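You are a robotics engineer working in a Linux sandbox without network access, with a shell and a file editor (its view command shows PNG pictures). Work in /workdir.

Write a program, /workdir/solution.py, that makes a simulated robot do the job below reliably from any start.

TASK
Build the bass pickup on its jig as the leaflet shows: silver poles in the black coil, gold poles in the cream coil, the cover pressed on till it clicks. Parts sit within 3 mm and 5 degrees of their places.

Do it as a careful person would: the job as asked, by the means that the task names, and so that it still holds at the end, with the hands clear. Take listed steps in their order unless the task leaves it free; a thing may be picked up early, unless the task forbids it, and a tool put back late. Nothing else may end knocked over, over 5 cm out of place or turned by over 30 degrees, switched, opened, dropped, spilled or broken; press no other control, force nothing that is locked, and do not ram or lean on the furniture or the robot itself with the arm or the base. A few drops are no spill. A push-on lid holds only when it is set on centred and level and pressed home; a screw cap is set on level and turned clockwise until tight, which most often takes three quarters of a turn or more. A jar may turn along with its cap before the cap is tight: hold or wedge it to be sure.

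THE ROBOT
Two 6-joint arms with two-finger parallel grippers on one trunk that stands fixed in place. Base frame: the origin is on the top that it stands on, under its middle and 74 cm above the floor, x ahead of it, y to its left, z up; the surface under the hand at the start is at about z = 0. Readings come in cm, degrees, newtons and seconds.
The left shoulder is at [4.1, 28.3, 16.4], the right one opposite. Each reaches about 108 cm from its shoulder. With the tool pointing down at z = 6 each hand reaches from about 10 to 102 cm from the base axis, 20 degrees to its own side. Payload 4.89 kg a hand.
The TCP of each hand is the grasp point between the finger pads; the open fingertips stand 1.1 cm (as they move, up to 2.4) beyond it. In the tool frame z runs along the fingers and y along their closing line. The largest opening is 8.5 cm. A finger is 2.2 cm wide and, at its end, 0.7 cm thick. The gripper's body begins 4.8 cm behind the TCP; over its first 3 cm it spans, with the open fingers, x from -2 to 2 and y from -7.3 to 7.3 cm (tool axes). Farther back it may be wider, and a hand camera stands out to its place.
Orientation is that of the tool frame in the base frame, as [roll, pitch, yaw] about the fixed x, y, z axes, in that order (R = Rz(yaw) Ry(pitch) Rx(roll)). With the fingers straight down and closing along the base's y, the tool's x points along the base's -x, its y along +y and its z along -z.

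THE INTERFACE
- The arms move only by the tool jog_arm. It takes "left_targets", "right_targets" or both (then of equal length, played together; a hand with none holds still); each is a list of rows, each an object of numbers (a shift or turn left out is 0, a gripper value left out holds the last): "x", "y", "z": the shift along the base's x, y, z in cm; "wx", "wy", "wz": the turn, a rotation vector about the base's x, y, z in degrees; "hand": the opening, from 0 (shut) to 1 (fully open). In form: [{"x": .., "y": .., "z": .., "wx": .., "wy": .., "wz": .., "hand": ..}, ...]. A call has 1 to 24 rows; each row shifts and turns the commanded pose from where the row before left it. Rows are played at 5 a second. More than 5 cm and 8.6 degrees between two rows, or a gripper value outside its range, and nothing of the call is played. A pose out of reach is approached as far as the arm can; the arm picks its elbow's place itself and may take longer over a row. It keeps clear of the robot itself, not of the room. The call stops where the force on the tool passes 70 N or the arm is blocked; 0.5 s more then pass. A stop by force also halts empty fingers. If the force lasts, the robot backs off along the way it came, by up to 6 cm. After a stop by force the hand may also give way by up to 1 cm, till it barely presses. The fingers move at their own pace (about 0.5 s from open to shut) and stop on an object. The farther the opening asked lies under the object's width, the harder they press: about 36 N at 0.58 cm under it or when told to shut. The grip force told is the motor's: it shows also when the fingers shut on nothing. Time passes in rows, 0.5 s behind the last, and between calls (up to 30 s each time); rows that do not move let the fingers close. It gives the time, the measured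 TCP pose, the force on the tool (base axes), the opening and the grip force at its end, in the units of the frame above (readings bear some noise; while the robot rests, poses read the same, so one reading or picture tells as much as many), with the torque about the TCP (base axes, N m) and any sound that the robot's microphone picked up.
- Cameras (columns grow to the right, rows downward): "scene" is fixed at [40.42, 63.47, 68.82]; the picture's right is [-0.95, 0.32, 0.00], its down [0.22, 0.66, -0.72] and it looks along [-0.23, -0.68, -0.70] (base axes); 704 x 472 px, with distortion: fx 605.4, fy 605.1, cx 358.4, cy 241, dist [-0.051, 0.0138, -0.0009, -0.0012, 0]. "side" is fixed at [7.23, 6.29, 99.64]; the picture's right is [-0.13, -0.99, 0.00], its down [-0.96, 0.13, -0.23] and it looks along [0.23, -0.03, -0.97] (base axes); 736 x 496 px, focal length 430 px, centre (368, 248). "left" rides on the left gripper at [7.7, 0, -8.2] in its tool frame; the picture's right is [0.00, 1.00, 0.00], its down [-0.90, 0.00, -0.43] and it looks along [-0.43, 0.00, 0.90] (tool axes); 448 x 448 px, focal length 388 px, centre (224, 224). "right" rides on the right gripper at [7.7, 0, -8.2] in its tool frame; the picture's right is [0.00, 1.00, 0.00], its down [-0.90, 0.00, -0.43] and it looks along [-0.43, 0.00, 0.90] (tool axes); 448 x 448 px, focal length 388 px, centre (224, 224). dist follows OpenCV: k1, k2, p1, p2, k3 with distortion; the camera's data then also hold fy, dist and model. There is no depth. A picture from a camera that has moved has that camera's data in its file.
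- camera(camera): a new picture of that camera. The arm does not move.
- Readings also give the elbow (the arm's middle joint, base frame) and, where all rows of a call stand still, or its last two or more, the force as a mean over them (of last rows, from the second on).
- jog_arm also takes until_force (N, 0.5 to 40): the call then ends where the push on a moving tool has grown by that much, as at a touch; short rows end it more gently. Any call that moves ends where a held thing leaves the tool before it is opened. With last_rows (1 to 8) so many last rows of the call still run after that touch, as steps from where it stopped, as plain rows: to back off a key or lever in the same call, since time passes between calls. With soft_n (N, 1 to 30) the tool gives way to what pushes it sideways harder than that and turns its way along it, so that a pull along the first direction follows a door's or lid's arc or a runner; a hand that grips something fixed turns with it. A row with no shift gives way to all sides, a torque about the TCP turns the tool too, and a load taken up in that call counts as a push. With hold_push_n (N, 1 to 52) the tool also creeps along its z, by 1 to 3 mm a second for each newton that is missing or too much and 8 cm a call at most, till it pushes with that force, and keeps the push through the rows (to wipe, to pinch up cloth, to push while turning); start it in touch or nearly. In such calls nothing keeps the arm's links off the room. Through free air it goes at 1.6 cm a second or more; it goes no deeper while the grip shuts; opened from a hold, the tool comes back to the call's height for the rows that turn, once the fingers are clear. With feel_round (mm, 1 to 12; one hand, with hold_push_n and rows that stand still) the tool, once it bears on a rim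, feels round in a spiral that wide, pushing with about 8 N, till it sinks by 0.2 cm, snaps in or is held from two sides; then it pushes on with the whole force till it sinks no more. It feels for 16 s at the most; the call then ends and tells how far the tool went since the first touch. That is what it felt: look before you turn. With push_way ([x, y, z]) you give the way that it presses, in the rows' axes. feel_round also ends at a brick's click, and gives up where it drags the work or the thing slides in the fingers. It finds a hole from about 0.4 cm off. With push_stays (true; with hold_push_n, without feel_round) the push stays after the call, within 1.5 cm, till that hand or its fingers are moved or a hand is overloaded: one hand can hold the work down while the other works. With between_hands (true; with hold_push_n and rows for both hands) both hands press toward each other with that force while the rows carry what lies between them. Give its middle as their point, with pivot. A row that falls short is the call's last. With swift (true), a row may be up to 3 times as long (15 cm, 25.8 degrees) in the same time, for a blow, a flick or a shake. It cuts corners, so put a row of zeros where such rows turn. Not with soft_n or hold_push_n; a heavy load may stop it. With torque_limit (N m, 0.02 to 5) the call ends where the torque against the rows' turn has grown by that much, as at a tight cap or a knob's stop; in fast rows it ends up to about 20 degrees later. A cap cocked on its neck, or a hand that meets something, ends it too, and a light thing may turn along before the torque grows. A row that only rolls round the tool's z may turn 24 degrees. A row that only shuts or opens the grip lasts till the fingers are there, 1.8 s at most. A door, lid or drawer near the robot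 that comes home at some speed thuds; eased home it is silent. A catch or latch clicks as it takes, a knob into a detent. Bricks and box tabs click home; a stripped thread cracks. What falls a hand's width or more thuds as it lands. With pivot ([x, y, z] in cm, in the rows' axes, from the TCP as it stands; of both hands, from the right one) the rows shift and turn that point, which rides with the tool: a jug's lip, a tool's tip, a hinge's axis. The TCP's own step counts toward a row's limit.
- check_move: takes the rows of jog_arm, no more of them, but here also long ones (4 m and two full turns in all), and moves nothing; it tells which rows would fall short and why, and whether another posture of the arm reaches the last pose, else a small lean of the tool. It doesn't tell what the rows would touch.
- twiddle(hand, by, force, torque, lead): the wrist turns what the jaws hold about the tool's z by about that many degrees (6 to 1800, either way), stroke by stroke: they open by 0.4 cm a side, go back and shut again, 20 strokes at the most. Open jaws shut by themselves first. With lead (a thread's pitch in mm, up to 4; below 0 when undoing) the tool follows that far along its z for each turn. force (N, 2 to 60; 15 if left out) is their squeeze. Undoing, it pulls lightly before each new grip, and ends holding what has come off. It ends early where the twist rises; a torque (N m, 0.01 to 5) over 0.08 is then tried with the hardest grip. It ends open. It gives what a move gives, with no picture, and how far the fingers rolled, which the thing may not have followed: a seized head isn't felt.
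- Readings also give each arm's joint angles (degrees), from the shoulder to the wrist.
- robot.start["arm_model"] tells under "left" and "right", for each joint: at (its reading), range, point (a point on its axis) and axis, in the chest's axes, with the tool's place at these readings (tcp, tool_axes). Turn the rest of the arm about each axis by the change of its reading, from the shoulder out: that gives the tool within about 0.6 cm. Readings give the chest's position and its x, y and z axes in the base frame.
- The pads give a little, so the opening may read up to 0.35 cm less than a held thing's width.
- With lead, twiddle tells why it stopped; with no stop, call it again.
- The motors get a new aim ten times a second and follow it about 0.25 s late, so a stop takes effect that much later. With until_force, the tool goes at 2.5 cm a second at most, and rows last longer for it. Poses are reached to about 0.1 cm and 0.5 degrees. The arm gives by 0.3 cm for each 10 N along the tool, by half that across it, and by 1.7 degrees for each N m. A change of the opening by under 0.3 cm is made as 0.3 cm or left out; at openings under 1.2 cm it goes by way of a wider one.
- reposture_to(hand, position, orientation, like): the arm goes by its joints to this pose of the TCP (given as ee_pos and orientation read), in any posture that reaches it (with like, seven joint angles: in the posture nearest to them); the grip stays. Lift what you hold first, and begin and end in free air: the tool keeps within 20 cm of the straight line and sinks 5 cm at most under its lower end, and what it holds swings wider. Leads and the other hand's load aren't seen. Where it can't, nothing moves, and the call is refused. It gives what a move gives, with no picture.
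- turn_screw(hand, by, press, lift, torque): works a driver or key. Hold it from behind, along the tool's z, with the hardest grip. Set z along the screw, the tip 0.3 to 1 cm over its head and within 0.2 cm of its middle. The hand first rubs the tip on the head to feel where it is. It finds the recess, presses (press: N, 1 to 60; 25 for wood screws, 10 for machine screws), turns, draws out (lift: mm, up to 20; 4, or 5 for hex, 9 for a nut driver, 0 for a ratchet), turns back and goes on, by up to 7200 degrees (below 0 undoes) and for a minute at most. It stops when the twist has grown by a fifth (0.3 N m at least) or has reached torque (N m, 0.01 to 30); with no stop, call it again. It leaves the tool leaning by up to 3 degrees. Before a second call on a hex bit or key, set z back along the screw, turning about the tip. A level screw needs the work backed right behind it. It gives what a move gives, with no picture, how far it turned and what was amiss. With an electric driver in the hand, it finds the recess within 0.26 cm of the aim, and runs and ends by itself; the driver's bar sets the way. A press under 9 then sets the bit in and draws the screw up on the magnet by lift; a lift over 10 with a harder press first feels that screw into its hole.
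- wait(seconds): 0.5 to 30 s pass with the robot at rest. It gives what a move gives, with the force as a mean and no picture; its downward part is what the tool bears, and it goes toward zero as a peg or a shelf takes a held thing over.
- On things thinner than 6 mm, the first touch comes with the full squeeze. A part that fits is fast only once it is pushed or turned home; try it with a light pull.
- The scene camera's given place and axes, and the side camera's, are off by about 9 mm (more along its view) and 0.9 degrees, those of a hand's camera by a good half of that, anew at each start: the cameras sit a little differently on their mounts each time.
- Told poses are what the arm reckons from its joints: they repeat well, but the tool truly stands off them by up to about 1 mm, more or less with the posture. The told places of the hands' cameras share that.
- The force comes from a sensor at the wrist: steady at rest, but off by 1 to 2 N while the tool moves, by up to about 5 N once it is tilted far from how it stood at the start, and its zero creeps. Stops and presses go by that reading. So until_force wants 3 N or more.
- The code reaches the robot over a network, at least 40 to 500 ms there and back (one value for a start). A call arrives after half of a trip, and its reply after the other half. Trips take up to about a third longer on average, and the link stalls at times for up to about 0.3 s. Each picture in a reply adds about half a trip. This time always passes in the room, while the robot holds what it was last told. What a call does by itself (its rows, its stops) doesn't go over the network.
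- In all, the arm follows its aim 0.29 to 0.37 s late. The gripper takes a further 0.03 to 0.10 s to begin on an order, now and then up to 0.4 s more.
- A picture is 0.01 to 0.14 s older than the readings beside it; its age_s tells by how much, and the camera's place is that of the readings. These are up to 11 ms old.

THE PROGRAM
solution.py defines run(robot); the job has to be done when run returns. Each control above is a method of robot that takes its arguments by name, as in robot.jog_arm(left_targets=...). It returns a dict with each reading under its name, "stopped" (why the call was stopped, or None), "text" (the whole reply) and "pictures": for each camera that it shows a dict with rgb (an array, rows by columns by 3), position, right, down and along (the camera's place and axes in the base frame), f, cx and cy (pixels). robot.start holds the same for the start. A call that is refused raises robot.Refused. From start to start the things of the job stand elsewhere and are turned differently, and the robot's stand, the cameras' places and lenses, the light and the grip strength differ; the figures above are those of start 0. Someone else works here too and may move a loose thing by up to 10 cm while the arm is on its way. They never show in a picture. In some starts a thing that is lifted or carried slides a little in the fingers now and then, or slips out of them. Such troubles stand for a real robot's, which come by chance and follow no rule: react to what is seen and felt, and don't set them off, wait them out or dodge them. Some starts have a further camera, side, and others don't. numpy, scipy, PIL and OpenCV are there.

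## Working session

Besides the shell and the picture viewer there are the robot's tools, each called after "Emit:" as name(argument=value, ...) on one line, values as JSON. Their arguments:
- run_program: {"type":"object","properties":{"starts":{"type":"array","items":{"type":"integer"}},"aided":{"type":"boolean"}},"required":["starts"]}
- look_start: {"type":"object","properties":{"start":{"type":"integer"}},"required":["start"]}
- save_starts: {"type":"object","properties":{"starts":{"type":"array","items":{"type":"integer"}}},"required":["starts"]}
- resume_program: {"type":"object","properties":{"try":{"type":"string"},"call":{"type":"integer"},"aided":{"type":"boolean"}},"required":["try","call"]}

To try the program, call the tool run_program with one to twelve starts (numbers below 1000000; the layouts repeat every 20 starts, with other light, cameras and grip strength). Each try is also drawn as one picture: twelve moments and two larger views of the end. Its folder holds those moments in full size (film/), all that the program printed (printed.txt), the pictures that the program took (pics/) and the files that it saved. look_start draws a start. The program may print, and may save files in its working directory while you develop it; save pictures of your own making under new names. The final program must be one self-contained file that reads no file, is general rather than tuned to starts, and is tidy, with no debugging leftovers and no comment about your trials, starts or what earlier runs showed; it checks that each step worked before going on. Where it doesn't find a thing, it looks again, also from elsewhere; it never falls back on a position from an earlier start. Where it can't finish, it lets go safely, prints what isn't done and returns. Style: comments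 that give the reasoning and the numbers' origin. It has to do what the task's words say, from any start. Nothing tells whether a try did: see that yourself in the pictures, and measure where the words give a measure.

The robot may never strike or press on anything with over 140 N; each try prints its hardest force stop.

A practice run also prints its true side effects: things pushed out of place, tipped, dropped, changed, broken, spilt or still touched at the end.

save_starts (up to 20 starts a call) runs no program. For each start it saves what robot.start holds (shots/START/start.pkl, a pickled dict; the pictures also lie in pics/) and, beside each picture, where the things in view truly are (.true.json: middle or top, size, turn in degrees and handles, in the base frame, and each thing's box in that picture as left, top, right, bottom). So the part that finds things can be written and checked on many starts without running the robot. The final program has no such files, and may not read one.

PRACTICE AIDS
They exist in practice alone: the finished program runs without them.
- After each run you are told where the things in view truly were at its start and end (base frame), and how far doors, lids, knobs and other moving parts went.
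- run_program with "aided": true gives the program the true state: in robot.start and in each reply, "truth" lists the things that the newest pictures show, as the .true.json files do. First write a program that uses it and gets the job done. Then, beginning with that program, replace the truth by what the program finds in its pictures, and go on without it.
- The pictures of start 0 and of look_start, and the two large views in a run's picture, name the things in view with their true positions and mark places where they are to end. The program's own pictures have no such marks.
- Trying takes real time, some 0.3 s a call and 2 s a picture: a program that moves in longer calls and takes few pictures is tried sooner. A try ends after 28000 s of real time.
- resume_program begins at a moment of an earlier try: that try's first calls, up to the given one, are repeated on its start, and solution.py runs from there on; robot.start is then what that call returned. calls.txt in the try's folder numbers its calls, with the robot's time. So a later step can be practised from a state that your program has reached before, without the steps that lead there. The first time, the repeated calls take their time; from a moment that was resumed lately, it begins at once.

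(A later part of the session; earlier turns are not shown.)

Emit:
run_program(starts=[172,173,174,175,176,177,178,179,180,181,182,183])

```text
start 172: the program ran to its end; ended at 607 s after 429 calls; force stops 0; side effects: none; picture: runs/033_start172/film.png
truly, at the start (base frame, cm): base plate middle [34.4, 29.1, 1.9], turned -122.0 degrees; bar magnet middle [31.7, 27.0, 1.3], turned -94.0 degrees; black coil middle [22.6, 31.6, 0.7], turned 12.0 degrees; silver pole piece middle [17.8, 23.7, 1.1], turned 12.0 degrees; silver pole piece middle [6.8, 7.6, 1.1], turned -18.0 degrees; silver pole piece middle [13.1, -2.7, 1.1], turned 173.0 degrees; silver pole piece middle [17.0, 1.3, 1.1], turned 100.0 degrees; cream coil middle [34.0, 0.7, 0.7], turned 70.0 degrees; gold pole piece middle [38.4, 18.4, 1.1], turned -55.0 degrees; gold pole piece middle [33.9, -10.4, 1.1], turned -145.0 degrees; gold pole piece middle [37.0, -13.8, 1.1], turned 87.0 degrees; gold pole piece middle [17.1, -1.6, 1.1], turned 46.0 degrees; bass cover middle [0.5, -11.2, 1.1], turned 3.0 degrees; leaflet middle [54.7, 13.9, 13.3], turned -98.0 degrees; control knob middle [42.8, 55.3, 1.0], turned -90.0 degrees; switch tip middle [34.3, 46.5, 1.6], turned -90.0 degrees
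truly, at the end (base frame, cm): base plate middle [24.8, 8.0, 3.2], turned 90.0 degrees; black coil middle [23.6, 8.0, 3.9], turned -90.0 degrees; silver pole piece middle [23.6, 8.9, 3.7], turned -67.0 degrees; silver pole piece middle [23.6, 5.1, 3.7], turned -35.0 degrees; silver pole piece middle [23.6, 7.0, 3.7], turned -130.0 degrees; silver pole piece middle [23.6, 10.8, 3.7], turned 72.0 degrees; cream coil middle [26.0, 8.0, 3.9], turned 90.0 degrees; gold pole piece middle [26.0, 7.0, 3.7], turned -131.0 degrees; gold pole piece middle [26.0, 8.9, 3.7], turned -82.0 degrees; gold pole piece middle [26.0, 5.1, 3.7], turned 143.0 degrees; gold pole piece middle [26.0, 10.8, 3.7], turned 76.0 degrees; bass cover middle [24.8, 8.0, 3.7], turned 91.0 degrees; switch tip middle [34.3, 46.5, 1.6], turned -90.0 degrees; control knob middle [42.8, 55.3, 1.0], turned -90.0 degrees; knurled nut middle [30.3, 46.5, 1.8], turned -90.0 degrees; knurled nut middle [26.3, 46.5, 1.8], turned -90.0 degrees
The pickup is built and its cover has clicked.

start 173: the program ran to its end; ended at 670 s after 419 calls; force stops 0; side effects: none; picture: runs/033_start173/film.png
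truly, at the start (base frame, cm): base plate middle [42.4, 8.3, 2.1], turned -115.0 degrees; bar magnet middle [33.3, 17.1, 1.3], turned -76.0 degrees; black coil middle [38.5, 28.9, 0.7], turned 85.0 degrees; silver pole piece middle [33.5, -8.1, 1.1], turned 167.0 degrees; silver pole piece middle [42.0, -15.1, 1.1], turned -86.0 degrees; silver pole piece middle [48.1, -16.1, 1.1], turned 89.0 degrees; silver pole piece middle [39.9, -2.5, 1.1], turned 132.0 degrees; cream coil middle [40.9, 5.2, 0.7], turned -99.0 degrees; gold pole piece middle [19.9, 1.3, 1.1], turned 138.0 degrees; gold pole piece middle [20.4, -9.8, 1.1], turned -27.0 degrees; gold pole piece middle [22.7, 15.6, 1.1], turned 57.0 degrees; gold pole piece middle [43.3, -5.8, 1.1], turned -48.0 degrees; bass cover middle [36.3, -16.3, 1.1], turned -87.0 degrees; leaflet middle [61.5, -5.8, 13.3], turned -93.0 degrees; magnet rest middle [33.3, 17.1, 0.5], turned -76.0 degrees; plate rest middle [26.8, 19.5, 0.7], turned -90.0 degrees
truly, at the end (base frame, cm): base plate middle [29.8, 3.0, 3.2], turned -90.0 degrees; bar magnet middle [29.8, 3.0, 2.9], turned -90.0 degrees; black coil middle [28.6, 3.0, 3.9], turned -90.0 degrees; silver pole piece middle [28.6, 0.1, 3.7], turned -93.0 degrees; silver pole piece middle [28.6, 2.1, 3.7], turned -13.0 degrees; silver pole piece middle [28.6, 5.9, 3.7], turned 178.0 degrees; silver pole piece middle [28.6, 4.0, 3.7], turned -166.0 degrees; cream coil middle [31.1, 2.9, 3.9], turned -90.0 degrees; gold pole piece middle [31.0, 3.9, 3.7], turned 109.0 degrees; gold pole piece middle [31.0, 0.1, 3.7], turned 17.0 degrees; gold pole piece middle [31.1, 5.8, 3.7], turned -18.0 degrees; gold pole piece middle [31.0, 2.0, 3.7], turned 15.0 degrees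; bass cover middle [29.8, 3.0, 3.7], turned -90.0 degrees; switch tip middle [39.3, 41.5, 1.6], turned -90.0 degrees; control knob middle [47.8, 50.3, 1.0], turned -90.0 degrees; knurled nut middle [35.3, 41.5, 1.8], turned -90.0 degrees
The pickup is built and its cover has clicked.

start 174: the program ran to its end; ended at 756 s after 421 calls; force stops 0; side effects: none; picture: runs/033_start174/film.png
truly, at the start (base frame, cm): base plate middle [33.8, 11.8, 2.2], turned -48.0 degrees; bar magnet middle [34.8, 14.5, 1.3], turned -90.0 degrees; black coil middle [36.2, 21.7, 0.7], turned -9.0 degrees; silver pole piece middle [16.9, -1.0, 1.1], turned -48.0 degrees; silver pole piece middle [10.3, -8.3, 1.1], turned -149.0 degrees; silver pole piece middle [16.4, -5.0, 1.1], turned -59.0 degrees; silver pole piece middle [22.6, -8.2, 1.1], turned 72.0 degrees; cream coil middle [38.4, 5.7, 0.7], turned 176.0 degrees; gold pole piece middle [40.3, 1.3, 1.1], turned -22.0 degrees; gold pole piece middle [23.5, -0.3, 1.1], turned -108.0 degrees; gold pole piece middle [21.3, 7.8, 1.1], turned -56.0 degrees; gold pole piece middle [38.8, -13.9, 1.1], turned -143.0 degrees; bass cover middle [42.2, -6.9, 1.1], turned -28.0 degrees; leaflet middle [61.0, -5.0, 13.3], turned -90.0 degrees; pole rack middle [28.3, -19.5, 0.7], turned -90.0 degrees; switch tip middle [39.3, 36.5, 1.6], turned -90.0 degrees
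truly, at the end (base frame, cm): base plate middle [29.8, -2.0, 3.2], turned -90.0 degrees; bar magnet middle [29.9, -2.0, 2.9], turned -90.0 degrees; black coil middle [28.6, -2.1, 3.9], turned -90.0 degrees; silver pole piece middle [28.6, -3.0, 3.7], turned -16.0 degrees; silver pole piece middle [28.6, -1.1, 3.7], turned -119.0 degrees; silver pole piece middle [28.6, -4.9, 3.7], turned -28.0 degrees; silver pole piece middle [28.6, 0.8, 3.7], turned 112.0 degrees; cream coil middle [31.0, -2.0, 3.9], turned 90.0 degrees; gold pole piece middle [31.0, -4.8, 3.7], turned -78.0 degrees; gold pole piece middle [31.0, -3.0, 3.7], turned -34.0 degrees; gold pole piece middle [31.0, -1.0, 3.7], turned -103.0 degrees; gold pole piece middle [31.0, 0.9, 3.7], turned -71.0 degrees; bass cover middle [29.8, -2.0, 3.7], turned 90.0 degrees; control knob middle [47.8, 45.3, 1.0], turned -90.0 degrees; control knob middle [47.8, 50.9, 1.0], turned -90.0 degrees; pickup cover middle [39.3, 45.3, 0.9], turned -86.0 degrees
Setback: the black coil slipped out.
The pickup is built and its cover has clicked.

start 175: the program ran to its end; ended at 789 s after 424 calls; force stops 0; side effects: none; picture: runs/033_start175/film.png
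truly, at the start (base frame, cm): base plate middle [40.5, 8.5, 1.9], turned -50.0 degrees; bar magnet middle [34.5, 29.2, 1.3], turned -66.0 degrees; black coil middle [44.5, 28.5, 0.7], turned 76.0 degrees; silver pole piece middle [22.3, 5.6, 1.1], turned -177.0 degrees; silver pole piece middle [9.6, -2.2, 1.1], turned 61.0 degrees; silver pole piece middle [34.8, -22.6, 1.1], turned -170.0 degrees; silver pole piece middle [20.6, -0.5, 1.1], turned -39.0 degrees; cream coil middle [42.7, 8.6, 0.7], turned -100.0 degrees; gold pole piece middle [41.7, -1.0, 1.1], turned 117.0 degrees; gold pole piece middle [24.0, 13.3, 1.1], turned 14.0 degrees; gold pole piece middle [7.3, -7.0, 1.1], turned 116.0 degrees; gold pole piece middle [47.5, -9.0, 1.1], turned -60.0 degrees; bass cover middle [40.4, -17.6, 1.1], turned 91.0 degrees; leaflet middle [62.0, 8.4, 13.3], turned -92.0 degrees; magnet rest middle [34.5, 29.2, 0.5], turned -66.0 degrees; switch tip middle [39.3, 46.5, 1.6], turned -90.0 degrees
truly, at the end (base frame, cm): base plate middle [29.8, 8.0, 3.2], turned -90.0 degrees; bar magnet middle [29.8, 8.0, 2.9], turned -90.0 degrees; black coil middle [28.6, 7.9, 3.9], turned -90.0 degrees; silver pole piece middle [28.6, 8.9, 3.7], turned 137.0 degrees; silver pole piece middle [28.6, 7.0, 3.7], turned 153.0 degrees; silver pole piece middle [28.6, 10.8, 3.7], turned -98.0 degrees; silver pole piece middle [28.6, 5.1, 3.7], turned -12.0 degrees; cream coil middle [31.0, 8.0, 3.9], turned -90.0 degrees; gold pole piece middle [31.0, 7.0, 3.7], turned 173.0 degrees; gold pole piece middle [31.1, 10.8, 3.7], turned -62.0 degrees; gold pole piece middle [31.0, 8.9, 3.7], turned 113.0 degrees; gold pole piece middle [31.0, 5.1, 3.7], turned -1.0 degrees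; bass cover middle [29.8, 8.0, 3.7], turned 90.0 degrees; switch tip middle [39.3, 46.5, 1.6], turned -90.0 degrees; knurled nut middle [35.3, 46.5, 1.8], turned -90.0 degrees; control knob middle [47.8, 55.3, 1.0], turned -90.0 degrees
Setback: the fingers touched something beside the black coil.
The pickup is built and its cover has clicked.

start 176: the program ran to its end; ended at 636 s after 439 calls; force stops 0; side effects: none; picture: runs/033_start176/film.png
truly, at the start (base frame, cm): base plate middle [37.3, 4.9, 1.8], turned 125.0 degrees; bar magnet middle [31.9, 29.4, 1.3], turned -98.0 degrees; black coil middle [41.5, 26.3, 0.7], turned -96.0 degrees; silver pole piece middle [36.8, 18.6, 1.1], turned -33.0 degrees; silver pole piece middle [16.3, -10.3, 1.1], turned 19.0 degrees; silver pole piece middle [20.7, 3.0, 1.1], turned -180.0 degrees; silver pole piece middle [13.2, 1.2, 1.1], turned 49.0 degrees; cream coil middle [42.2, -1.8, 0.7], turned -179.0 degrees; gold pole piece middle [42.3, -8.7, 1.1], turned 137.0 degrees; gold pole piece middle [32.2, 20.4, 1.1], turned -26.0 degrees; gold pole piece middle [15.7, 14.7, 1.1], turned -71.0 degrees; gold pole piece middle [21.0, -0.9, 1.1], turned 170.0 degrees; bass cover middle [39.7, -17.1, 1.1], turned -70.0 degrees; leaflet middle [59.5, 2.0, 13.3], turned -89.0 degrees; switch tip middle [39.3, 46.5, 1.6], turned -90.0 degrees; magnet rest middle [31.9, 29.4, 0.5], turned -98.0 degrees
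truly, at the end (base frame, cm): base plate middle [29.8, 8.0, 3.2], turned 90.0 degrees; bar magnet middle [29.8, 8.0, 2.9], turned 89.0 degrees; black coil middle [28.6, 8.0, 3.9], turned 90.0 degrees; silver pole piece middle [28.6, 10.8, 3.7], turned -107.0 degrees; silver pole piece middle [28.5, 5.1, 3.7], turned 65.0 degrees; silver pole piece middle [28.5, 8.9, 3.7], turned 136.0 degrees; silver pole piece middle [28.5, 7.0, 3.7], turned 97.0 degrees; cream coil middle [30.9, 8.0, 3.9], turned -90.0 degrees; gold pole piece middle [30.9, 10.8, 3.7], turned -164.0 degrees; gold pole piece middle [30.9, 8.9, 3.7], turned -102.0 degrees; gold pole piece middle [30.9, 5.1, 3.7], turned -113.0 degrees; gold pole piece middle [30.9, 7.0, 3.7], turned -143.0 degrees; bass cover middle [29.8, 8.0, 3.7], turned 90.0 degrees; switch tip middle [39.3, 46.5, 1.6], turned -90.0 degrees; knurled nut middle [35.3, 46.5, 1.8], turned -90.0 degrees; control knob middle [47.8, 55.3, 1.0], turned -90.0 degrees
Setback: the silver pole isn't where it was.
The pickup is built and its cover has clicked.

start 177: the program ran to its end; ended at 620 s after 424 calls; force stops 0; side effects: none; picture: runs/033_start177/film.png
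truly, at the start (base frame, cm): base plate middle [37.6, 30.8, 1.7], turned 40.0 degrees; bar magnet middle [34.0, 28.6, 1.3], turned -83.0 degrees; black coil middle [26.8, 34.2, 0.7], turned -168.0 degrees; silver pole piece middle [46.2, -5.7, 1.1], turned 48.0 degrees; silver pole piece middle [9.2, -3.1, 1.1], turned -8.0 degrees; silver pole piece middle [40.3, 12.7, 1.1], turned -20.0 degrees; silver pole piece middle [39.5, 3.7, 1.1], turned 27.0 degrees; cream coil middle [43.9, 26.6, 0.7], turned -81.0 degrees; gold pole piece middle [33.2, 19.0, 1.1], turned -143.0 degrees; gold pole piece middle [21.3, -20.4, 1.1], turned 117.0 degrees; gold pole piece middle [18.8, 6.9, 1.1], turned -97.0 degrees; gold pole piece middle [38.9, -19.7, 1.1], turned 152.0 degrees; bass cover middle [39.6, -11.6, 1.1], turned -96.0 degrees; leaflet middle [61.5, 3.1, 13.3], turned -89.0 degrees; magnet rest middle [34.2, 28.7, 0.5], turned -83.0 degrees; plate rest middle [26.8, 24.5, 0.7], turned -90.0 degrees
truly, at the end (base frame, cm): base plate middle [29.8, 8.0, 3.2], turned -90.0 degrees; bar magnet middle [29.8, 7.9, 2.9], turned -90.0 degrees; black coil middle [28.6, 8.0, 3.9], turned 90.0 degrees; silver pole piece middle [28.6, 7.0, 3.7], turned 109.0 degrees; silver pole piece middle [28.6, 5.1, 3.7], turned 79.0 degrees; silver pole piece middle [28.6, 8.9, 3.7], turned -79.0 degrees; silver pole piece middle [28.6, 10.9, 3.7], turned -36.0 degrees; cream coil middle [31.0, 8.0, 3.9], turned -90.0 degrees; gold pole piece middle [31.0, 10.8, 3.7], turned 138.0 degrees; gold pole piece middle [31.0, 5.1, 3.7], turned 170.0 degrees; gold pole piece middle [31.0, 7.0, 3.7], turned -138.0 degrees; gold pole piece middle [31.0, 8.9, 3.7], turned -118.0 degrees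; bass cover middle [29.8, 8.0, 3.7], turned -90.0 degrees; switch tip middle [39.3, 46.5, 1.6], turned -90.0 degrees; knurled nut middle [35.3, 46.5, 1.8], turned -90.0 degrees; control knob middle [47.8, 55.3, 1.0], turned -90.0 degrees
Setback: the silver pole isn't where it was.
The pickup is built and its cover has clicked.

start 178: the program ran to its end; ended at 620 s after 428 calls; force stops 0; side effects: none; picture: runs/033_start178/film.png
truly, at the start (base frame, cm): base plate middle [32.7, 24.0, 0.8], turned 12.0 degrees; bar magnet middle [23.5, 15.9, 1.3], turned -98.0 degrees; black coil middle [2.0, 16.8, 0.7], turned 53.0 degrees; silver pole piece middle [7.9, -1.1, 1.1], turned 59.0 degrees; silver pole piece middle [27.8, -0.1, 1.1], turned -7.0 degrees; silver pole piece middle [29.7, -20.6, 1.1], turned 156.0 degrees; silver pole piece middle [35.9, -22.7, 1.1], turned -140.0 degrees; cream coil middle [36.0, 5.6, 0.7], turned 59.0 degrees; gold pole piece middle [-4.6, -12.2, 1.1], turned -104.0 degrees; gold pole piece middle [9.7, -10.5, 1.1], turned -155.0 degrees; gold pole piece middle [11.0, 17.4, 1.1], turned 25.0 degrees; gold pole piece middle [26.9, 8.0, 1.1], turned -88.0 degrees; bass cover middle [29.0, -9.9, 1.1], turned 82.0 degrees; leaflet middle [52.1, 1.7, 13.3], turned -87.0 degrees; magnet rest middle [23.5, 15.9, 0.5], turned -98.0 degrees; plate rest middle [16.8, 19.5, 0.7], turned -90.0 degrees
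truly, at the end (base frame, cm): base plate middle [19.8, 3.0, 3.2], turned -90.0 degrees; bar magnet middle [19.8, 3.0, 2.9], turned -90.0 degrees; black coil middle [18.6, 3.0, 3.9], turned 90.0 degrees; silver pole piece middle [18.6, 5.8, 3.7], turned 164.0 degrees; silver pole piece middle [18.6, 2.0, 3.7], turned 39.0 degrees; silver pole piece middle [18.6, 3.9, 3.7], turned -131.0 degrees; silver pole piece middle [18.6, 0.1, 3.7], turned -68.0 degrees; cream coil middle [21.0, 3.0, 3.9], turned 89.0 degrees; gold pole piece middle [21.0, 0.1, 3.7], turned -104.0 degrees; gold pole piece middle [21.0, 2.0, 3.7], turned -129.0 degrees; gold pole piece middle [21.0, 3.9, 3.7], turned -18.0 degrees; gold pole piece middle [21.1, 5.8, 3.7], turned -147.0 degrees; bass cover middle [19.8, 3.0, 3.7], turned 89.0 degrees; control knob middle [37.8, 50.3, 1.0], turned -90.0 degrees; control knob middle [37.8, 55.9, 1.0], turned -90.0 degrees; switch tip middle [29.3, 41.5, 1.6], turned -90.0 degrees
The pickup is built and its cover has clicked.

start 179: the program ran to its end; ended at 618 s after 419 calls; force stops 0; side effects: none; picture: runs/033_start179/film.png
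truly, at the start (base frame, cm): base plate middle [38.2, 27.1, 1.6], turned -113.0 degrees; bar magnet middle [33.8, 25.4, 1.3], turned -86.0 degrees; black coil middle [21.8, 9.0, 0.7], turned -74.0 degrees; silver pole piece middle [38.6, -4.0, 1.1], turned 93.0 degrees; silver pole piece middle [38.0, 3.9, 1.1], turned 130.0 degrees; silver pole piece middle [13.9, -11.8, 1.1], turned 174.0 degrees; silver pole piece middle [16.6, 6.5, 1.1], turned 133.0 degrees; cream coil middle [44.1, 19.3, 0.7], turned -150.0 degrees; gold pole piece middle [48.9, -8.5, 1.1], turned -102.0 degrees; gold pole piece middle [13.7, 0.4, 1.1], turned -125.0 degrees; gold pole piece middle [35.4, -16.5, 1.1], turned 136.0 degrees; gold pole piece middle [37.6, -9.2, 1.1], turned 170.0 degrees; bass cover middle [37.4, -25.5, 1.1], turned 9.0 degrees; leaflet middle [62.1, 13.6, 13.3], turned -92.0 degrees; magnet rest middle [33.9, 25.4, 0.5], turned -86.0 degrees; plate rest middle [26.8, 24.5, 0.7], turned -90.0 degrees
truly, at the end (base frame, cm): base plate middle [29.8, 8.0, 3.2], turned 90.0 degrees; bar magnet middle [29.8, 7.9, 2.9], turned -91.0 degrees; black coil middle [28.6, 8.0, 3.9], turned -90.0 degrees; silver pole piece middle [28.6, 8.9, 3.7], turned 156.0 degrees; silver pole piece middle [28.6, 10.8, 3.7], turned 73.0 degrees; silver pole piece middle [28.6, 7.0, 3.7], turned -139.0 degrees; silver pole piece middle [28.6, 5.1, 3.7], turned 87.0 degrees; cream coil middle [31.0, 8.0, 3.9], turned 90.0 degrees; gold pole piece middle [31.0, 7.0, 3.7], turned -16.0 degrees; gold pole piece middle [31.0, 8.9, 3.7], turned -168.0 degrees; gold pole piece middle [31.0, 10.8, 3.7], turned -135.0 degrees; gold pole piece middle [31.0, 5.1, 3.7], turned -133.0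 degrees; bass cover middle [29.8, 8.0, 3.7], turned 90.0 degrees; switch tip middle [39.3, 46.5, 1.6], turned -90.0 degrees; knurled nut middle [35.3, 46.5, 1.8], turned -90.0 degrees; control knob middle [47.8, 55.3, 1.0], turned -90.0 degrees
Setback: the silver pole isn't where it was.
The pickup is built and its cover has clicked.

start 180: the program ran to its end; ended at 573 s after 411 calls; force stops 0; side effects: none; picture: runs/033_start180/film.png
truly, at the start (base frame, cm): base plate middle [33.7, 19.0, 1.8], turned 66.0 degrees; bar magnet middle [36.1, 21.3, 1.3], turned -70.0 degrees; black coil middle [8.7, 14.9, 0.7], turned 49.0 degrees; silver pole piece middle [16.4, 2.9, 1.1], turned -62.0 degrees; silver pole piece middle [19.6, 7.0, 1.1], turned -111.0 degrees; silver pole piece middle [15.5, -21.6, 1.1], turned -122.0 degrees; silver pole piece middle [37.3, -2.2, 1.1], turned 87.0 degrees; cream coil middle [37.0, -15.4, 0.7], turned -36.0 degrees; gold pole piece middle [40.8, -24.0, 1.1], turned -154.0 degrees; gold pole piece middle [34.6, 7.8, 1.1], turned -22.0 degrees; gold pole piece middle [43.1, 9.5, 1.1], turned 159.0 degrees; gold pole piece middle [31.6, -7.2, 1.1], turned -95.0 degrees; bass cover middle [7.5, -21.3, 1.1], turned 154.0 degrees; control knob middle [42.8, 50.3, 1.0], turned -90.0 degrees; leaflet middle [56.2, 2.3, 13.3], turned -93.0 degrees; control knob middle [42.8, 55.9, 1.0], turned -90.0 degrees
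truly, at the end (base frame, cm): base plate middle [24.8, 3.0, 3.2], turned -90.0 degrees; black coil middle [23.5, 3.1, 3.9], turned 90.0 degrees; silver pole piece middle [23.5, 0.2, 3.7], turned -93.0 degrees; silver pole piece middle [23.5, 5.9, 3.7], turned 166.0 degrees; silver pole piece middle [23.5, 2.1, 3.7], turned -65.0 degrees; silver pole piece middle [23.5, 4.0, 3.7], turned 143.0 degrees; cream coil middle [25.9, 3.1, 3.9], turned 90.0 degrees; gold pole piece middle [25.9, 0.2, 3.7], turned -69.0 degrees; gold pole piece middle [25.9, 5.9, 3.7], turned -78.0 degrees; gold pole piece middle [25.9, 2.1, 3.7], turned 103.0 degrees; gold pole piece middle [25.9, 4.0, 3.7], turned -41.0 degrees; bass cover middle [24.8, 3.0, 3.7], turned 91.0 degrees; control knob middle [42.8, 50.3, 1.0], turned -90.0 degrees; switch tip middle [34.3, 41.5, 1.6], turned -90.0 degrees; control knob middle [42.8, 55.9, 1.0], turned -90.0 degrees; pickup cover middle [34.3, 50.3, 0.9], turned -86.0 degrees
The pickup is built and its cover has clicked.

start 181: the program ran to its end; ended at 652 s after 427 calls; force stops 0; side effects: none; picture: runs/033_start181/film.png
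truly, at the start (base frame, cm): base plate middle [20.4, 25.6, 0.8], turned -88.0 degrees; bar magnet middle [19.6, 15.2, 1.3], turned -126.0 degrees; black coil middle [44.7, 22.0, 0.7], turned -110.0 degrees; silver pole piece middle [19.7, 9.1, 1.1], turned -145.0 degrees; silver pole piece middle [29.9, 10.6, 1.1], turned 167.0 degrees; silver pole piece middle [21.7, -5.9, 1.1], turned 32.0 degrees; silver pole piece middle [37.1, -1.0, 1.1], turned -46.0 degrees; cream coil middle [43.9, -9.7, 0.7], turned -146.0 degrees; gold pole piece middle [36.1, -8.4, 1.1], turned 45.0 degrees; gold pole piece middle [20.7, -25.2, 1.1], turned -122.0 degrees; gold pole piece middle [42.1, -3.1, 1.1], turned -5.0 degrees; gold pole piece middle [39.3, 9.3, 1.1], turned -104.0 degrees; bass cover middle [13.2, -7.2, 1.1], turned -33.0 degrees; leaflet middle [61.1, 0.5, 13.3], turned -90.0 degrees; control knob middle [47.8, 45.3, 1.0], turned -90.0 degrees; control knob middle [47.8, 50.9, 1.0], turned -90.0 degrees
truly, at the end (base frame, cm): base plate middle [29.8, -2.0, 3.2], turned -90.0 degrees; bar magnet middle [29.8, -2.0, 2.9], turned -90.0 degrees; black coil middle [28.5, -1.9, 3.9], turned 90.0 degrees; silver pole piece middle [28.5, -2.9, 3.7], turned 170.0 degrees; silver pole piece middle [28.6, -1.0, 3.7], turned 106.0 degrees; silver pole piece middle [28.5, -4.8, 3.7], turned 75.0 degrees; silver pole piece middle [28.5, 0.9, 3.7], turned -3.0 degrees; cream coil middle [30.9, -2.0, 3.9], turned -90.0 degrees; gold pole piece middle [30.9, -1.0, 3.7], turned 118.0 degrees; gold pole piece middle [31.0, -4.8, 3.7], turned -51.0 degrees; gold pole piece middle [30.9, -2.9, 3.7], turned 51.0 degrees; gold pole piece middle [30.9, 0.9, 3.7], turned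 -164.0 degrees; bass cover middle [29.8, -2.0, 3.7], turned -89.0 degrees; control knob middle [47.8, 45.3, 1.0], turned -90.0 degrees; control knob middle [47.8, 50.9, 1.0], turned -90.0 degrees; pickup cover middle [39.3, 45.3, 0.9], turned -86.0 degrees
Setback: the silver pole isn't where it was.
The pickup is built and its cover has clicked.

start 182: the program ran to its end; ended at 609 s after 410 calls; force stops 0; side effects: none; picture: runs/033_start182/film.png
truly, at the start (base frame, cm): base plate middle [9.9, 14.6, 0.8], turned 35.0 degrees; bar magnet middle [27.1, 21.0, 1.3], turned -93.0 degrees; black coil middle [31.5, -1.6, 0.7], turned 88.0 degrees; silver pole piece middle [36.1, -9.5, 1.1], turned 130.0 degrees; silver pole piece middle [35.2, -12.5, 1.1], turned -156.0 degrees; silver pole piece middle [32.5, -17.3, 1.1], turned 120.0 degrees; silver pole piece middle [32.3, -21.4, 1.1], turned 67.0 degrees; cream coil middle [12.1, 6.6, 0.7], turned 110.0 degrees; gold pole piece middle [31.5, 8.9, 1.1], turned -49.0 degrees; gold pole piece middle [44.5, 10.6, 1.1], turned -79.0 degrees; gold pole piece middle [30.6, -12.9, 1.1], turned -9.0 degrees; gold pole piece middle [15.1, -3.1, 1.1], turned -9.0 degrees; bass cover middle [38.1, 9.5, 1.1], turned 84.0 degrees; leaflet middle [58.1, 5.5, 13.3], turned -90.0 degrees; control knob middle [42.8, 50.3, 1.0], turned -90.0 degrees; magnet rest middle [27.1, 21.0, 0.5], turned -93.0 degrees
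truly, at the end (base frame, cm): base plate middle [24.8, 3.0, 3.2], turned -90.0 degrees; bar magnet middle [24.8, 3.0, 2.9], turned -90.0 degrees; black coil middle [23.5, 2.9, 3.9], turned 90.0 degrees; silver pole piece middle [23.6, 0.1, 3.7], turned 170.0 degrees; silver pole piece middle [23.6, 2.0, 3.7], turned -101.0 degrees; silver pole piece middle [23.5, 5.8, 3.7], turned -166.0 degrees; silver pole piece middle [23.6, 3.9, 3.7], turned 139.0 degrees; cream coil middle [25.9, 2.9, 3.9], turned 90.0 degrees; gold pole piece middle [25.9, 0.1, 3.7], turned -128.0 degrees; gold pole piece middle [26.0, 3.9, 3.7], turned -139.0 degrees; gold pole piece middle [26.0, 2.0, 3.7], turned 49.0 degrees; gold pole piece middle [26.0, 5.8, 3.7], turned 21.0 degrees; bass cover middle [24.8, 3.0, 3.7], turned 90.0 degrees; control knob middle [42.8, 50.3, 1.0], turned -90.0 degrees; control knob middle [42.8, 55.9, 1.0], turned -90.0 degrees; pickup cover middle [34.3, 50.3, 0.9], turned -86.0 degrees
The pickup is built and its cover has clicked.

start 183: the program ran to its end; ended at 579 s after 403 calls; force stops 0; side effects: none; picture: runs/033_start183/film.png
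truly, at the start (base frame, cm): base plate middle [38.1, 15.3, 2.0], turned -12.0 degrees; bar magnet middle [35.9, 11.8, 1.3], turned -89.0 degrees; black coil middle [40.2, -1.1, 0.7], turned -106.0 degrees; silver pole piece middle [14.4, 6.1, 1.1], turned -41.0 degrees; silver pole piece middle [44.3, -29.1, 1.1], turned 67.0 degrees; silver pole piece middle [20.1, -9.7, 1.1], turned -137.0 degrees; silver pole piece middle [37.2, -23.6, 1.1], turned 137.0 degrees; cream coil middle [38.3, -12.8, 0.7], turned 84.0 degrees; gold pole piece middle [43.9, -9.7, 1.1], turned -34.0 degrees; gold pole piece middle [15.5, -5.9, 1.1], turned 89.0 degrees; gold pole piece middle [23.8, -9.8, 1.1], turned 46.0 degrees; gold pole piece middle [7.2, -9.8, 1.1], turned 131.0 degrees; bass cover middle [13.4, -19.8, 1.1], turned 103.0 degrees; leaflet middle [61.1, -4.8, 13.3], turned -91.0 degrees; magnet rest middle [35.9, 11.8, 0.5], turned -89.0 degrees; pole rack middle [28.3, -19.5, 0.7], turned -90.0 degrees
truly, at the end (base frame, cm): base plate middle [29.8, -2.0, 3.2], turned -90.0 degrees; bar magnet middle [29.8, -2.0, 2.9], turned -90.0 degrees; black coil middle [28.6, -2.0, 3.9], turned -90.0 degrees; silver pole piece middle [28.6, -4.9, 3.7], turned -71.0 degrees; silver pole piece middle [28.6, -1.0, 3.7], turned 163.0 degrees; silver pole piece middle [28.6, -3.0, 3.7], turned -92.0 degrees; silver pole piece middle [28.6, 0.9, 3.7], turned -147.0 degrees; cream coil middle [31.0, -2.0, 3.9], turned 91.0 degrees; gold pole piece middle [31.0, -3.0, 3.7], turned 24.0 degrees; gold pole piece middle [31.0, -1.0, 3.7], turned 119.0 degrees; gold pole piece middle [31.0, 0.8, 3.7], turned 91.0 degrees; gold pole piece middle [31.1, -4.9, 3.7], turned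 161.0 degrees; bass cover middle [29.8, -2.0, 3.7], turned 91.0 degrees; control knob middle [47.8, 45.3, 1.0], turned -90.0 degrees; control knob middle [47.8, 50.9, 1.0], turned -90.0 degrees; pickup cover middle [39.3, 45.3, 0.9], turned -86.0 degrees
The pickup is built and its cover has clicked.
```

View /workdir/runs/033_start172/film.png

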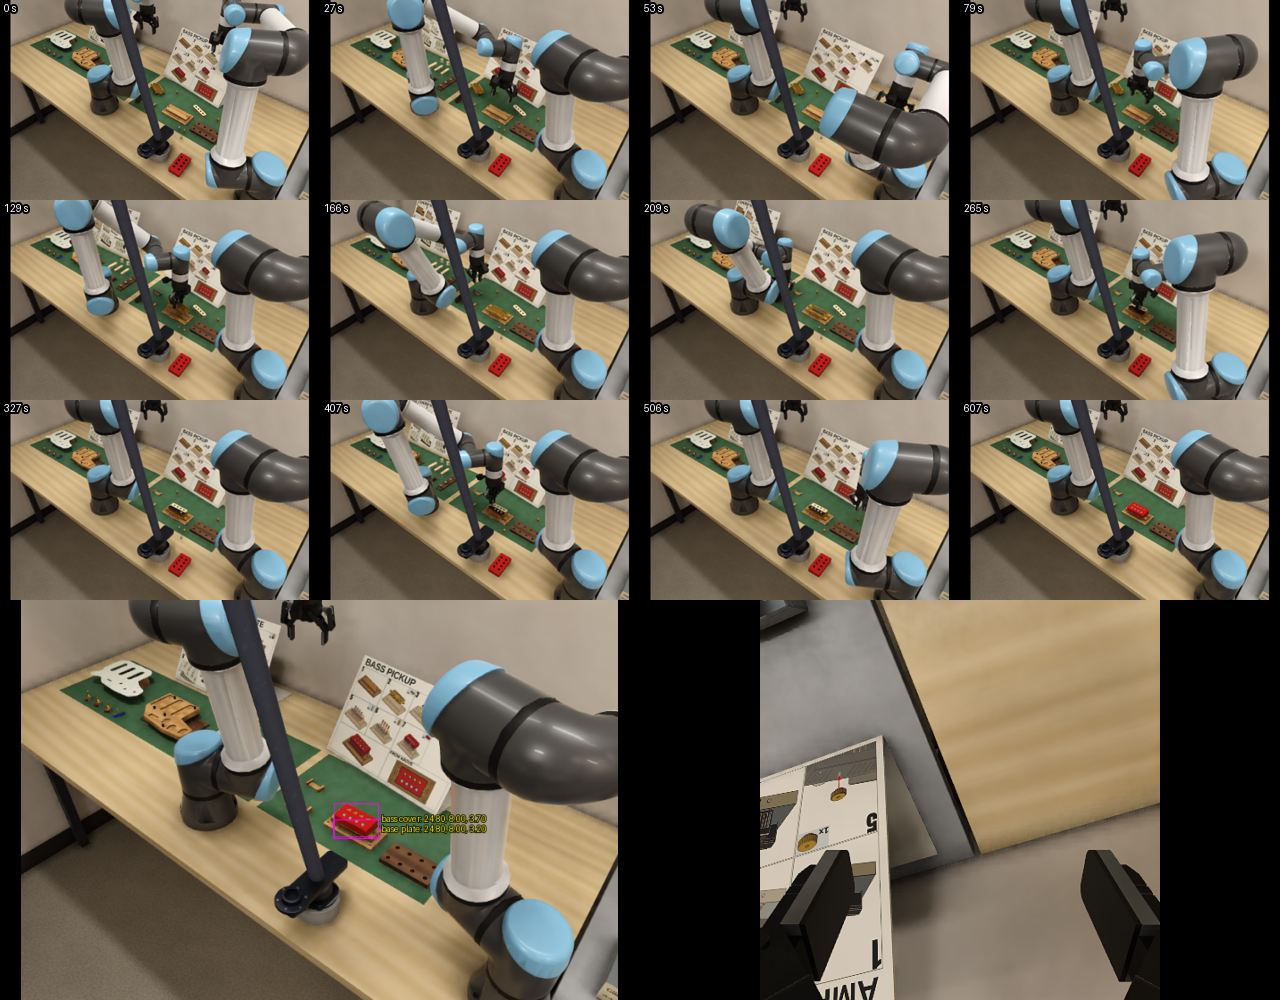

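View /workdir/runs/033_start180/film.png

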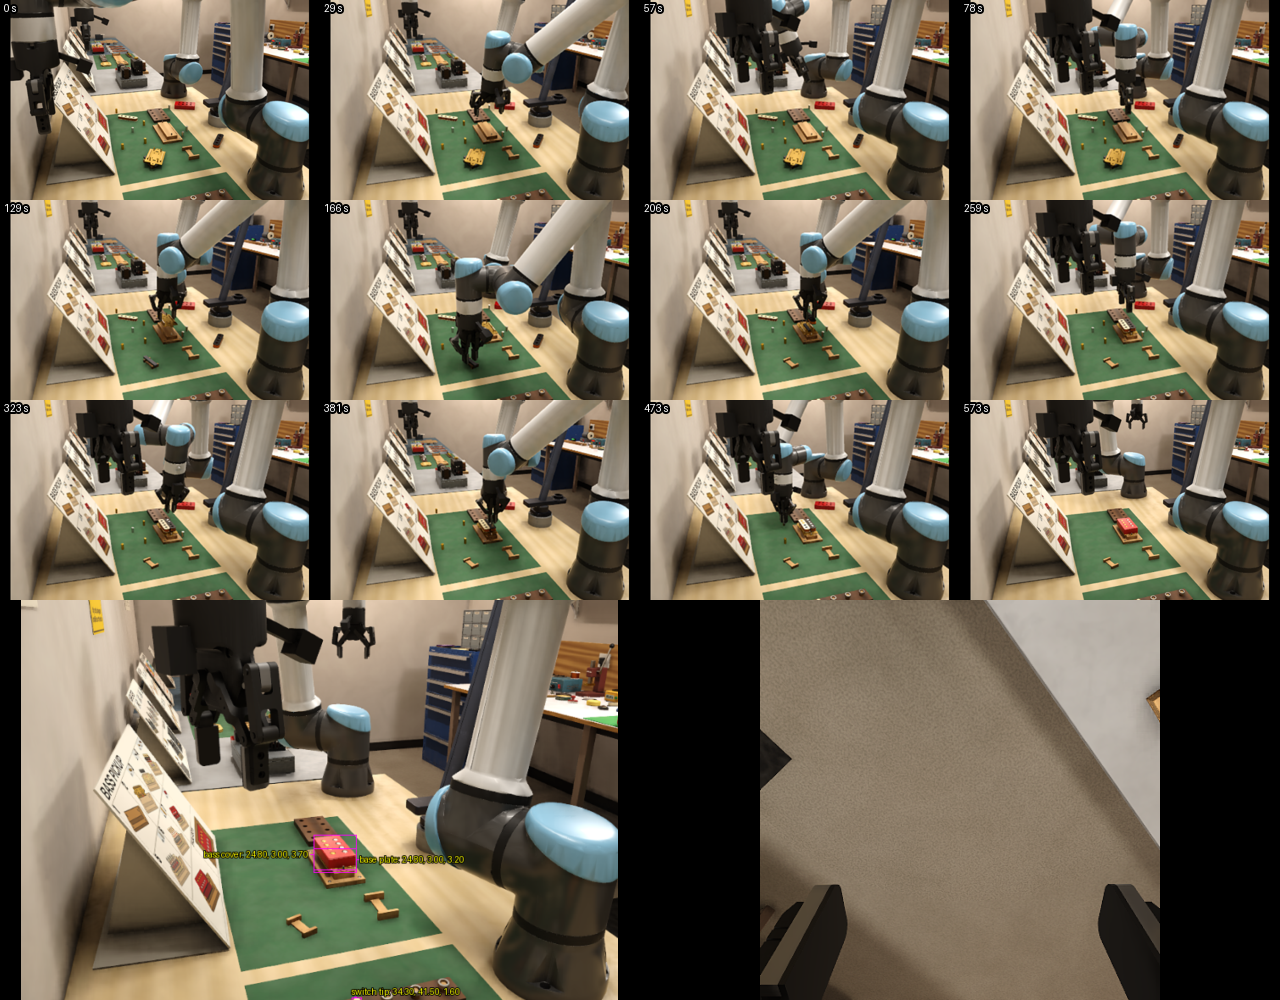

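```bash
cd /workdir; ls runs/033_start172 runs/033_start172/film; ls runs/033_start172/pics | wc -l; ls runs/033_start172/pics | tail -5; head -30 runs/033_start172/calls.txt; grep -c . runs/033_start172/calls.txt; grep -i -n "click\|thud" runs/033_start1*/calls.txt | head -40
```

```text
runs/033_start172:
calls.txt
film
film.png
pics
printed.txt
solution.py

runs/033_start172/film:
00_0s.png
01_27s.png
02_53s.png
03_79s.png
04_129s.png
05_166s.png
06_209s.png
07_265s.png
08_327s.png
09_407s.png
10_506s.png
11_607s.png
174
453_right.png
467_right.json
467_right.png
470_right.json
470_right.png
1 0.1 s camera
2 0.2 s camera
3 1.5 s jog_arm
4 1.6 s check_move
5 3.1 s jog_arm
6 4.4 s jog_arm
7 4.5 s check_move
8 7.6 s jog_arm
9 7.7 s check_move
10 10.0 s jog_arm
11 10.2 s camera
12 10.3 s check_move
13 12.4 s jog_arm
14 12.5 s camera
15 12.7 s check_move
16 15.2 s jog_arm
17 15.2 s camera
18 15.4 s check_move
19 17.5 s jog_arm
20 17.5 s camera
21 18.2 s check_move
22 22.3 s jog_arm
23 22.4 s camera
24 22.5 s check_move
25 26.6 s jog_arm
26 26.7 s camera
27 26.8 s check_move
28 30.9 s jog_arm
29 31.2 s camera
30 31.3 s check_move
429
```

```bash
cd /workdir && cat > dev/endsheet.py <<'EOF'
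import glob, cv2, numpy as np, sys
runs = sorted(glob.glob('runs/033_start*'))
tiles=[]
for r in runs:
    p = sorted(x for x in glob.glob(r+'/pics/*.png') if 'left' in x or 'right' in x)[-1]
    im = cv2.resize(cv2.imread(p),(336,336),interpolation=cv2.INTER_AREA)
    cv2.putText(im,r[-3:],(5,22),0,0.7,(0,255,255),2)
    tiles.append(im)
cv2.imwrite('dev/end033.png',np.vstack([np.hstack(tiles[i:i+4]) for i in range(0,12,4)]))
rows=[]
for s,(t0,t1) in {'172':(175,235),'180':(170,215)}.items():
    r='runs/033_start'+s
    ps=sorted(x for x in glob.glob(r+'/pics/*.png') if 'left' in x or 'right' in x)
    print(s,len(ps),[p.split('/')[-1][:-4] for p in ps])
EOF
python dev/endsheet.py; grep camera runs/033_start172/calls.txt | awk '{printf "%s:%s ",$1,$2}'; echo; grep camera runs/033_start180/calls.txt | awk '{printf "%s:%s ",$1,$2}'
```

```text
172 85 ['000_left', '000_right', '001_left', '002_right', '012_left', '015_left', '019_left', '022_left', '026_left', '030_left', '033_left', '037_left', '040_left', '044_left', '051_right', '055_right', '058_right', '061_right', '065_right', '069_right', '072_right', '076_right', '079_right', '083_right', '091_left', '096_left', '103_left', '116_left', '119_left', '122_left', '126_left', '129_left', '134_left', '138_left', '147_left', '157_left', '160_left', '163_left', '168_left', '174_left', '184_left', '188_left', '193_right', '198_right', '204_right', '217_right', '220_right', '224_right', '229_left', '234_left', '240_left', '252_left', '258_right', '262_right', '268_right', '278_right', '284_left', '288_left', '294_left', '306_left', '309_left', '313_left', '320_left', '331_left', '342_right', '346_right', '352_right', '362_right', '367_left', '371_left', '378_left', '389_left', '395_right', '399_right', '405_right', '414_right',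 '418_right', '422_right', '428_right', '439_right', '443_right', '447_right', '453_right', '467_right', '470_right']
180 84 ['000_left', '000_right', '001_left', '002_right', '012_left', '015_left', '019_left', '022_left', '026_left', '029_left', '033_left', '036_left', '040_left', '043_left', '050_right', '054_right', '057_right', '060_right', '064_right', '068_right', '071_right', '075_right', '078_right', '082_right', '090_left', '095_left', '102_left', '112_left', '116_left', '119_left', '122_left', '126_left', '129_left', '134_left', '141_left', '151_left', '154_left', '158_left', '162_left', '169_left', '179_left', '182_left', '188_right', '192_right', '199_right', '208_right', '212_right', '217_left', '222_left', '228_left', '238_left', '243_right', '248_right', '254_right', '264_right', '267_right', '271_right', '278_right', '289_right', '295_left', '299_left', '305_left', '317_left', '322_right', '327_right', '333_right', '342_right', '348_left', '352_left', '358_left', '368_left', '373_right', '377_right', '384_right', '393_right', '399_left', '403_left', '409_left', '419_left', '424_left', '428_left', '434_left', '447_left', '450_left']
1:0.1 2:0.2 11:10.2 14:12.5 17:15.2 20:17.5 23:22.4 26:26.7 29:31.2 32:33.4 35:37.3 38:41.4 44:50.5 47:52.8 50:55.5 53:57.8 56:62.3 59:66.6 62:70.9 65:73.0 68:77.0 71:81.9 77:114.8 81:119.7 87:131.8 98:144.6 101:148.1 104:151.8 107:155.7 110:159.4 114:168.0 118:172.8 125:185.8 134:196.2 137:199.9 140:204.0 144:208.8 150:218.4 159:229.2 162:233.1 167:242.4 171:247.3 177:254.7 189:272.8 192:276.5 195:282.4 200:294.1 204:298.9 210:306.5 221:319.9 226:331.4 230:336.2 236:344.0 245:355.0 250:365.1 254:369.9 260:378.0 271:391.1 274:396.7 278:401.5 284:408.7 295:421.7 305:436.4 309:441.3 315:449.3 324:460.8 329:471.1 333:475.9 339:484.0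 350:496.9 355:506.0 359:510.8 365:519.0 374:530.2 377:535.3 381:540.0 387:547.6 398:561.0 401:567.5 405:572.3 411:583.0 424:599.0 427:602.8 
1:0.1 2:0.1 11:8.8 14:11.1 17:13.7 20:15.9 23:20.8 26:25.0 29:29.2 32:31.4 35:35.5 38:40.1 44:49.5 47:51.7 50:54.3 53:56.6 56:61.0 59:65.2 62:69.4 65:71.7 68:75.6 71:80.2 77:115.2 81:120.0 87:132.2 96:142.7 99:146.3 102:149.8 105:153.7 108:157.3 111:160.9 115:165.7 121:175.0 130:184.8 133:188.4 136:195.0 140:199.8 146:208.3 155:219.1 158:222.6 163:230.3 167:235.1 173:244.4 182:255.1 185:258.9 190:269.7 194:274.5 200:281.2 209:292.2 214:300.9 218:305.6 224:313.6 233:324.1 236:329.7 240:334.4 246:342.2 257:355.3 262:364.9 266:369.6 272:377.8 283:390.6 288:398.5 292:403.3 298:411.6 307:422.5 312:432.4 316:437.1 322:444.9 331:456.6 336:467.3 340:472.1 346:479.6 355:491.2 360:502.0 364:506.8 370:514.5 379:525.8 384:536.4 388:541.2 394:550.1 406:565.6 409:569.2 
```

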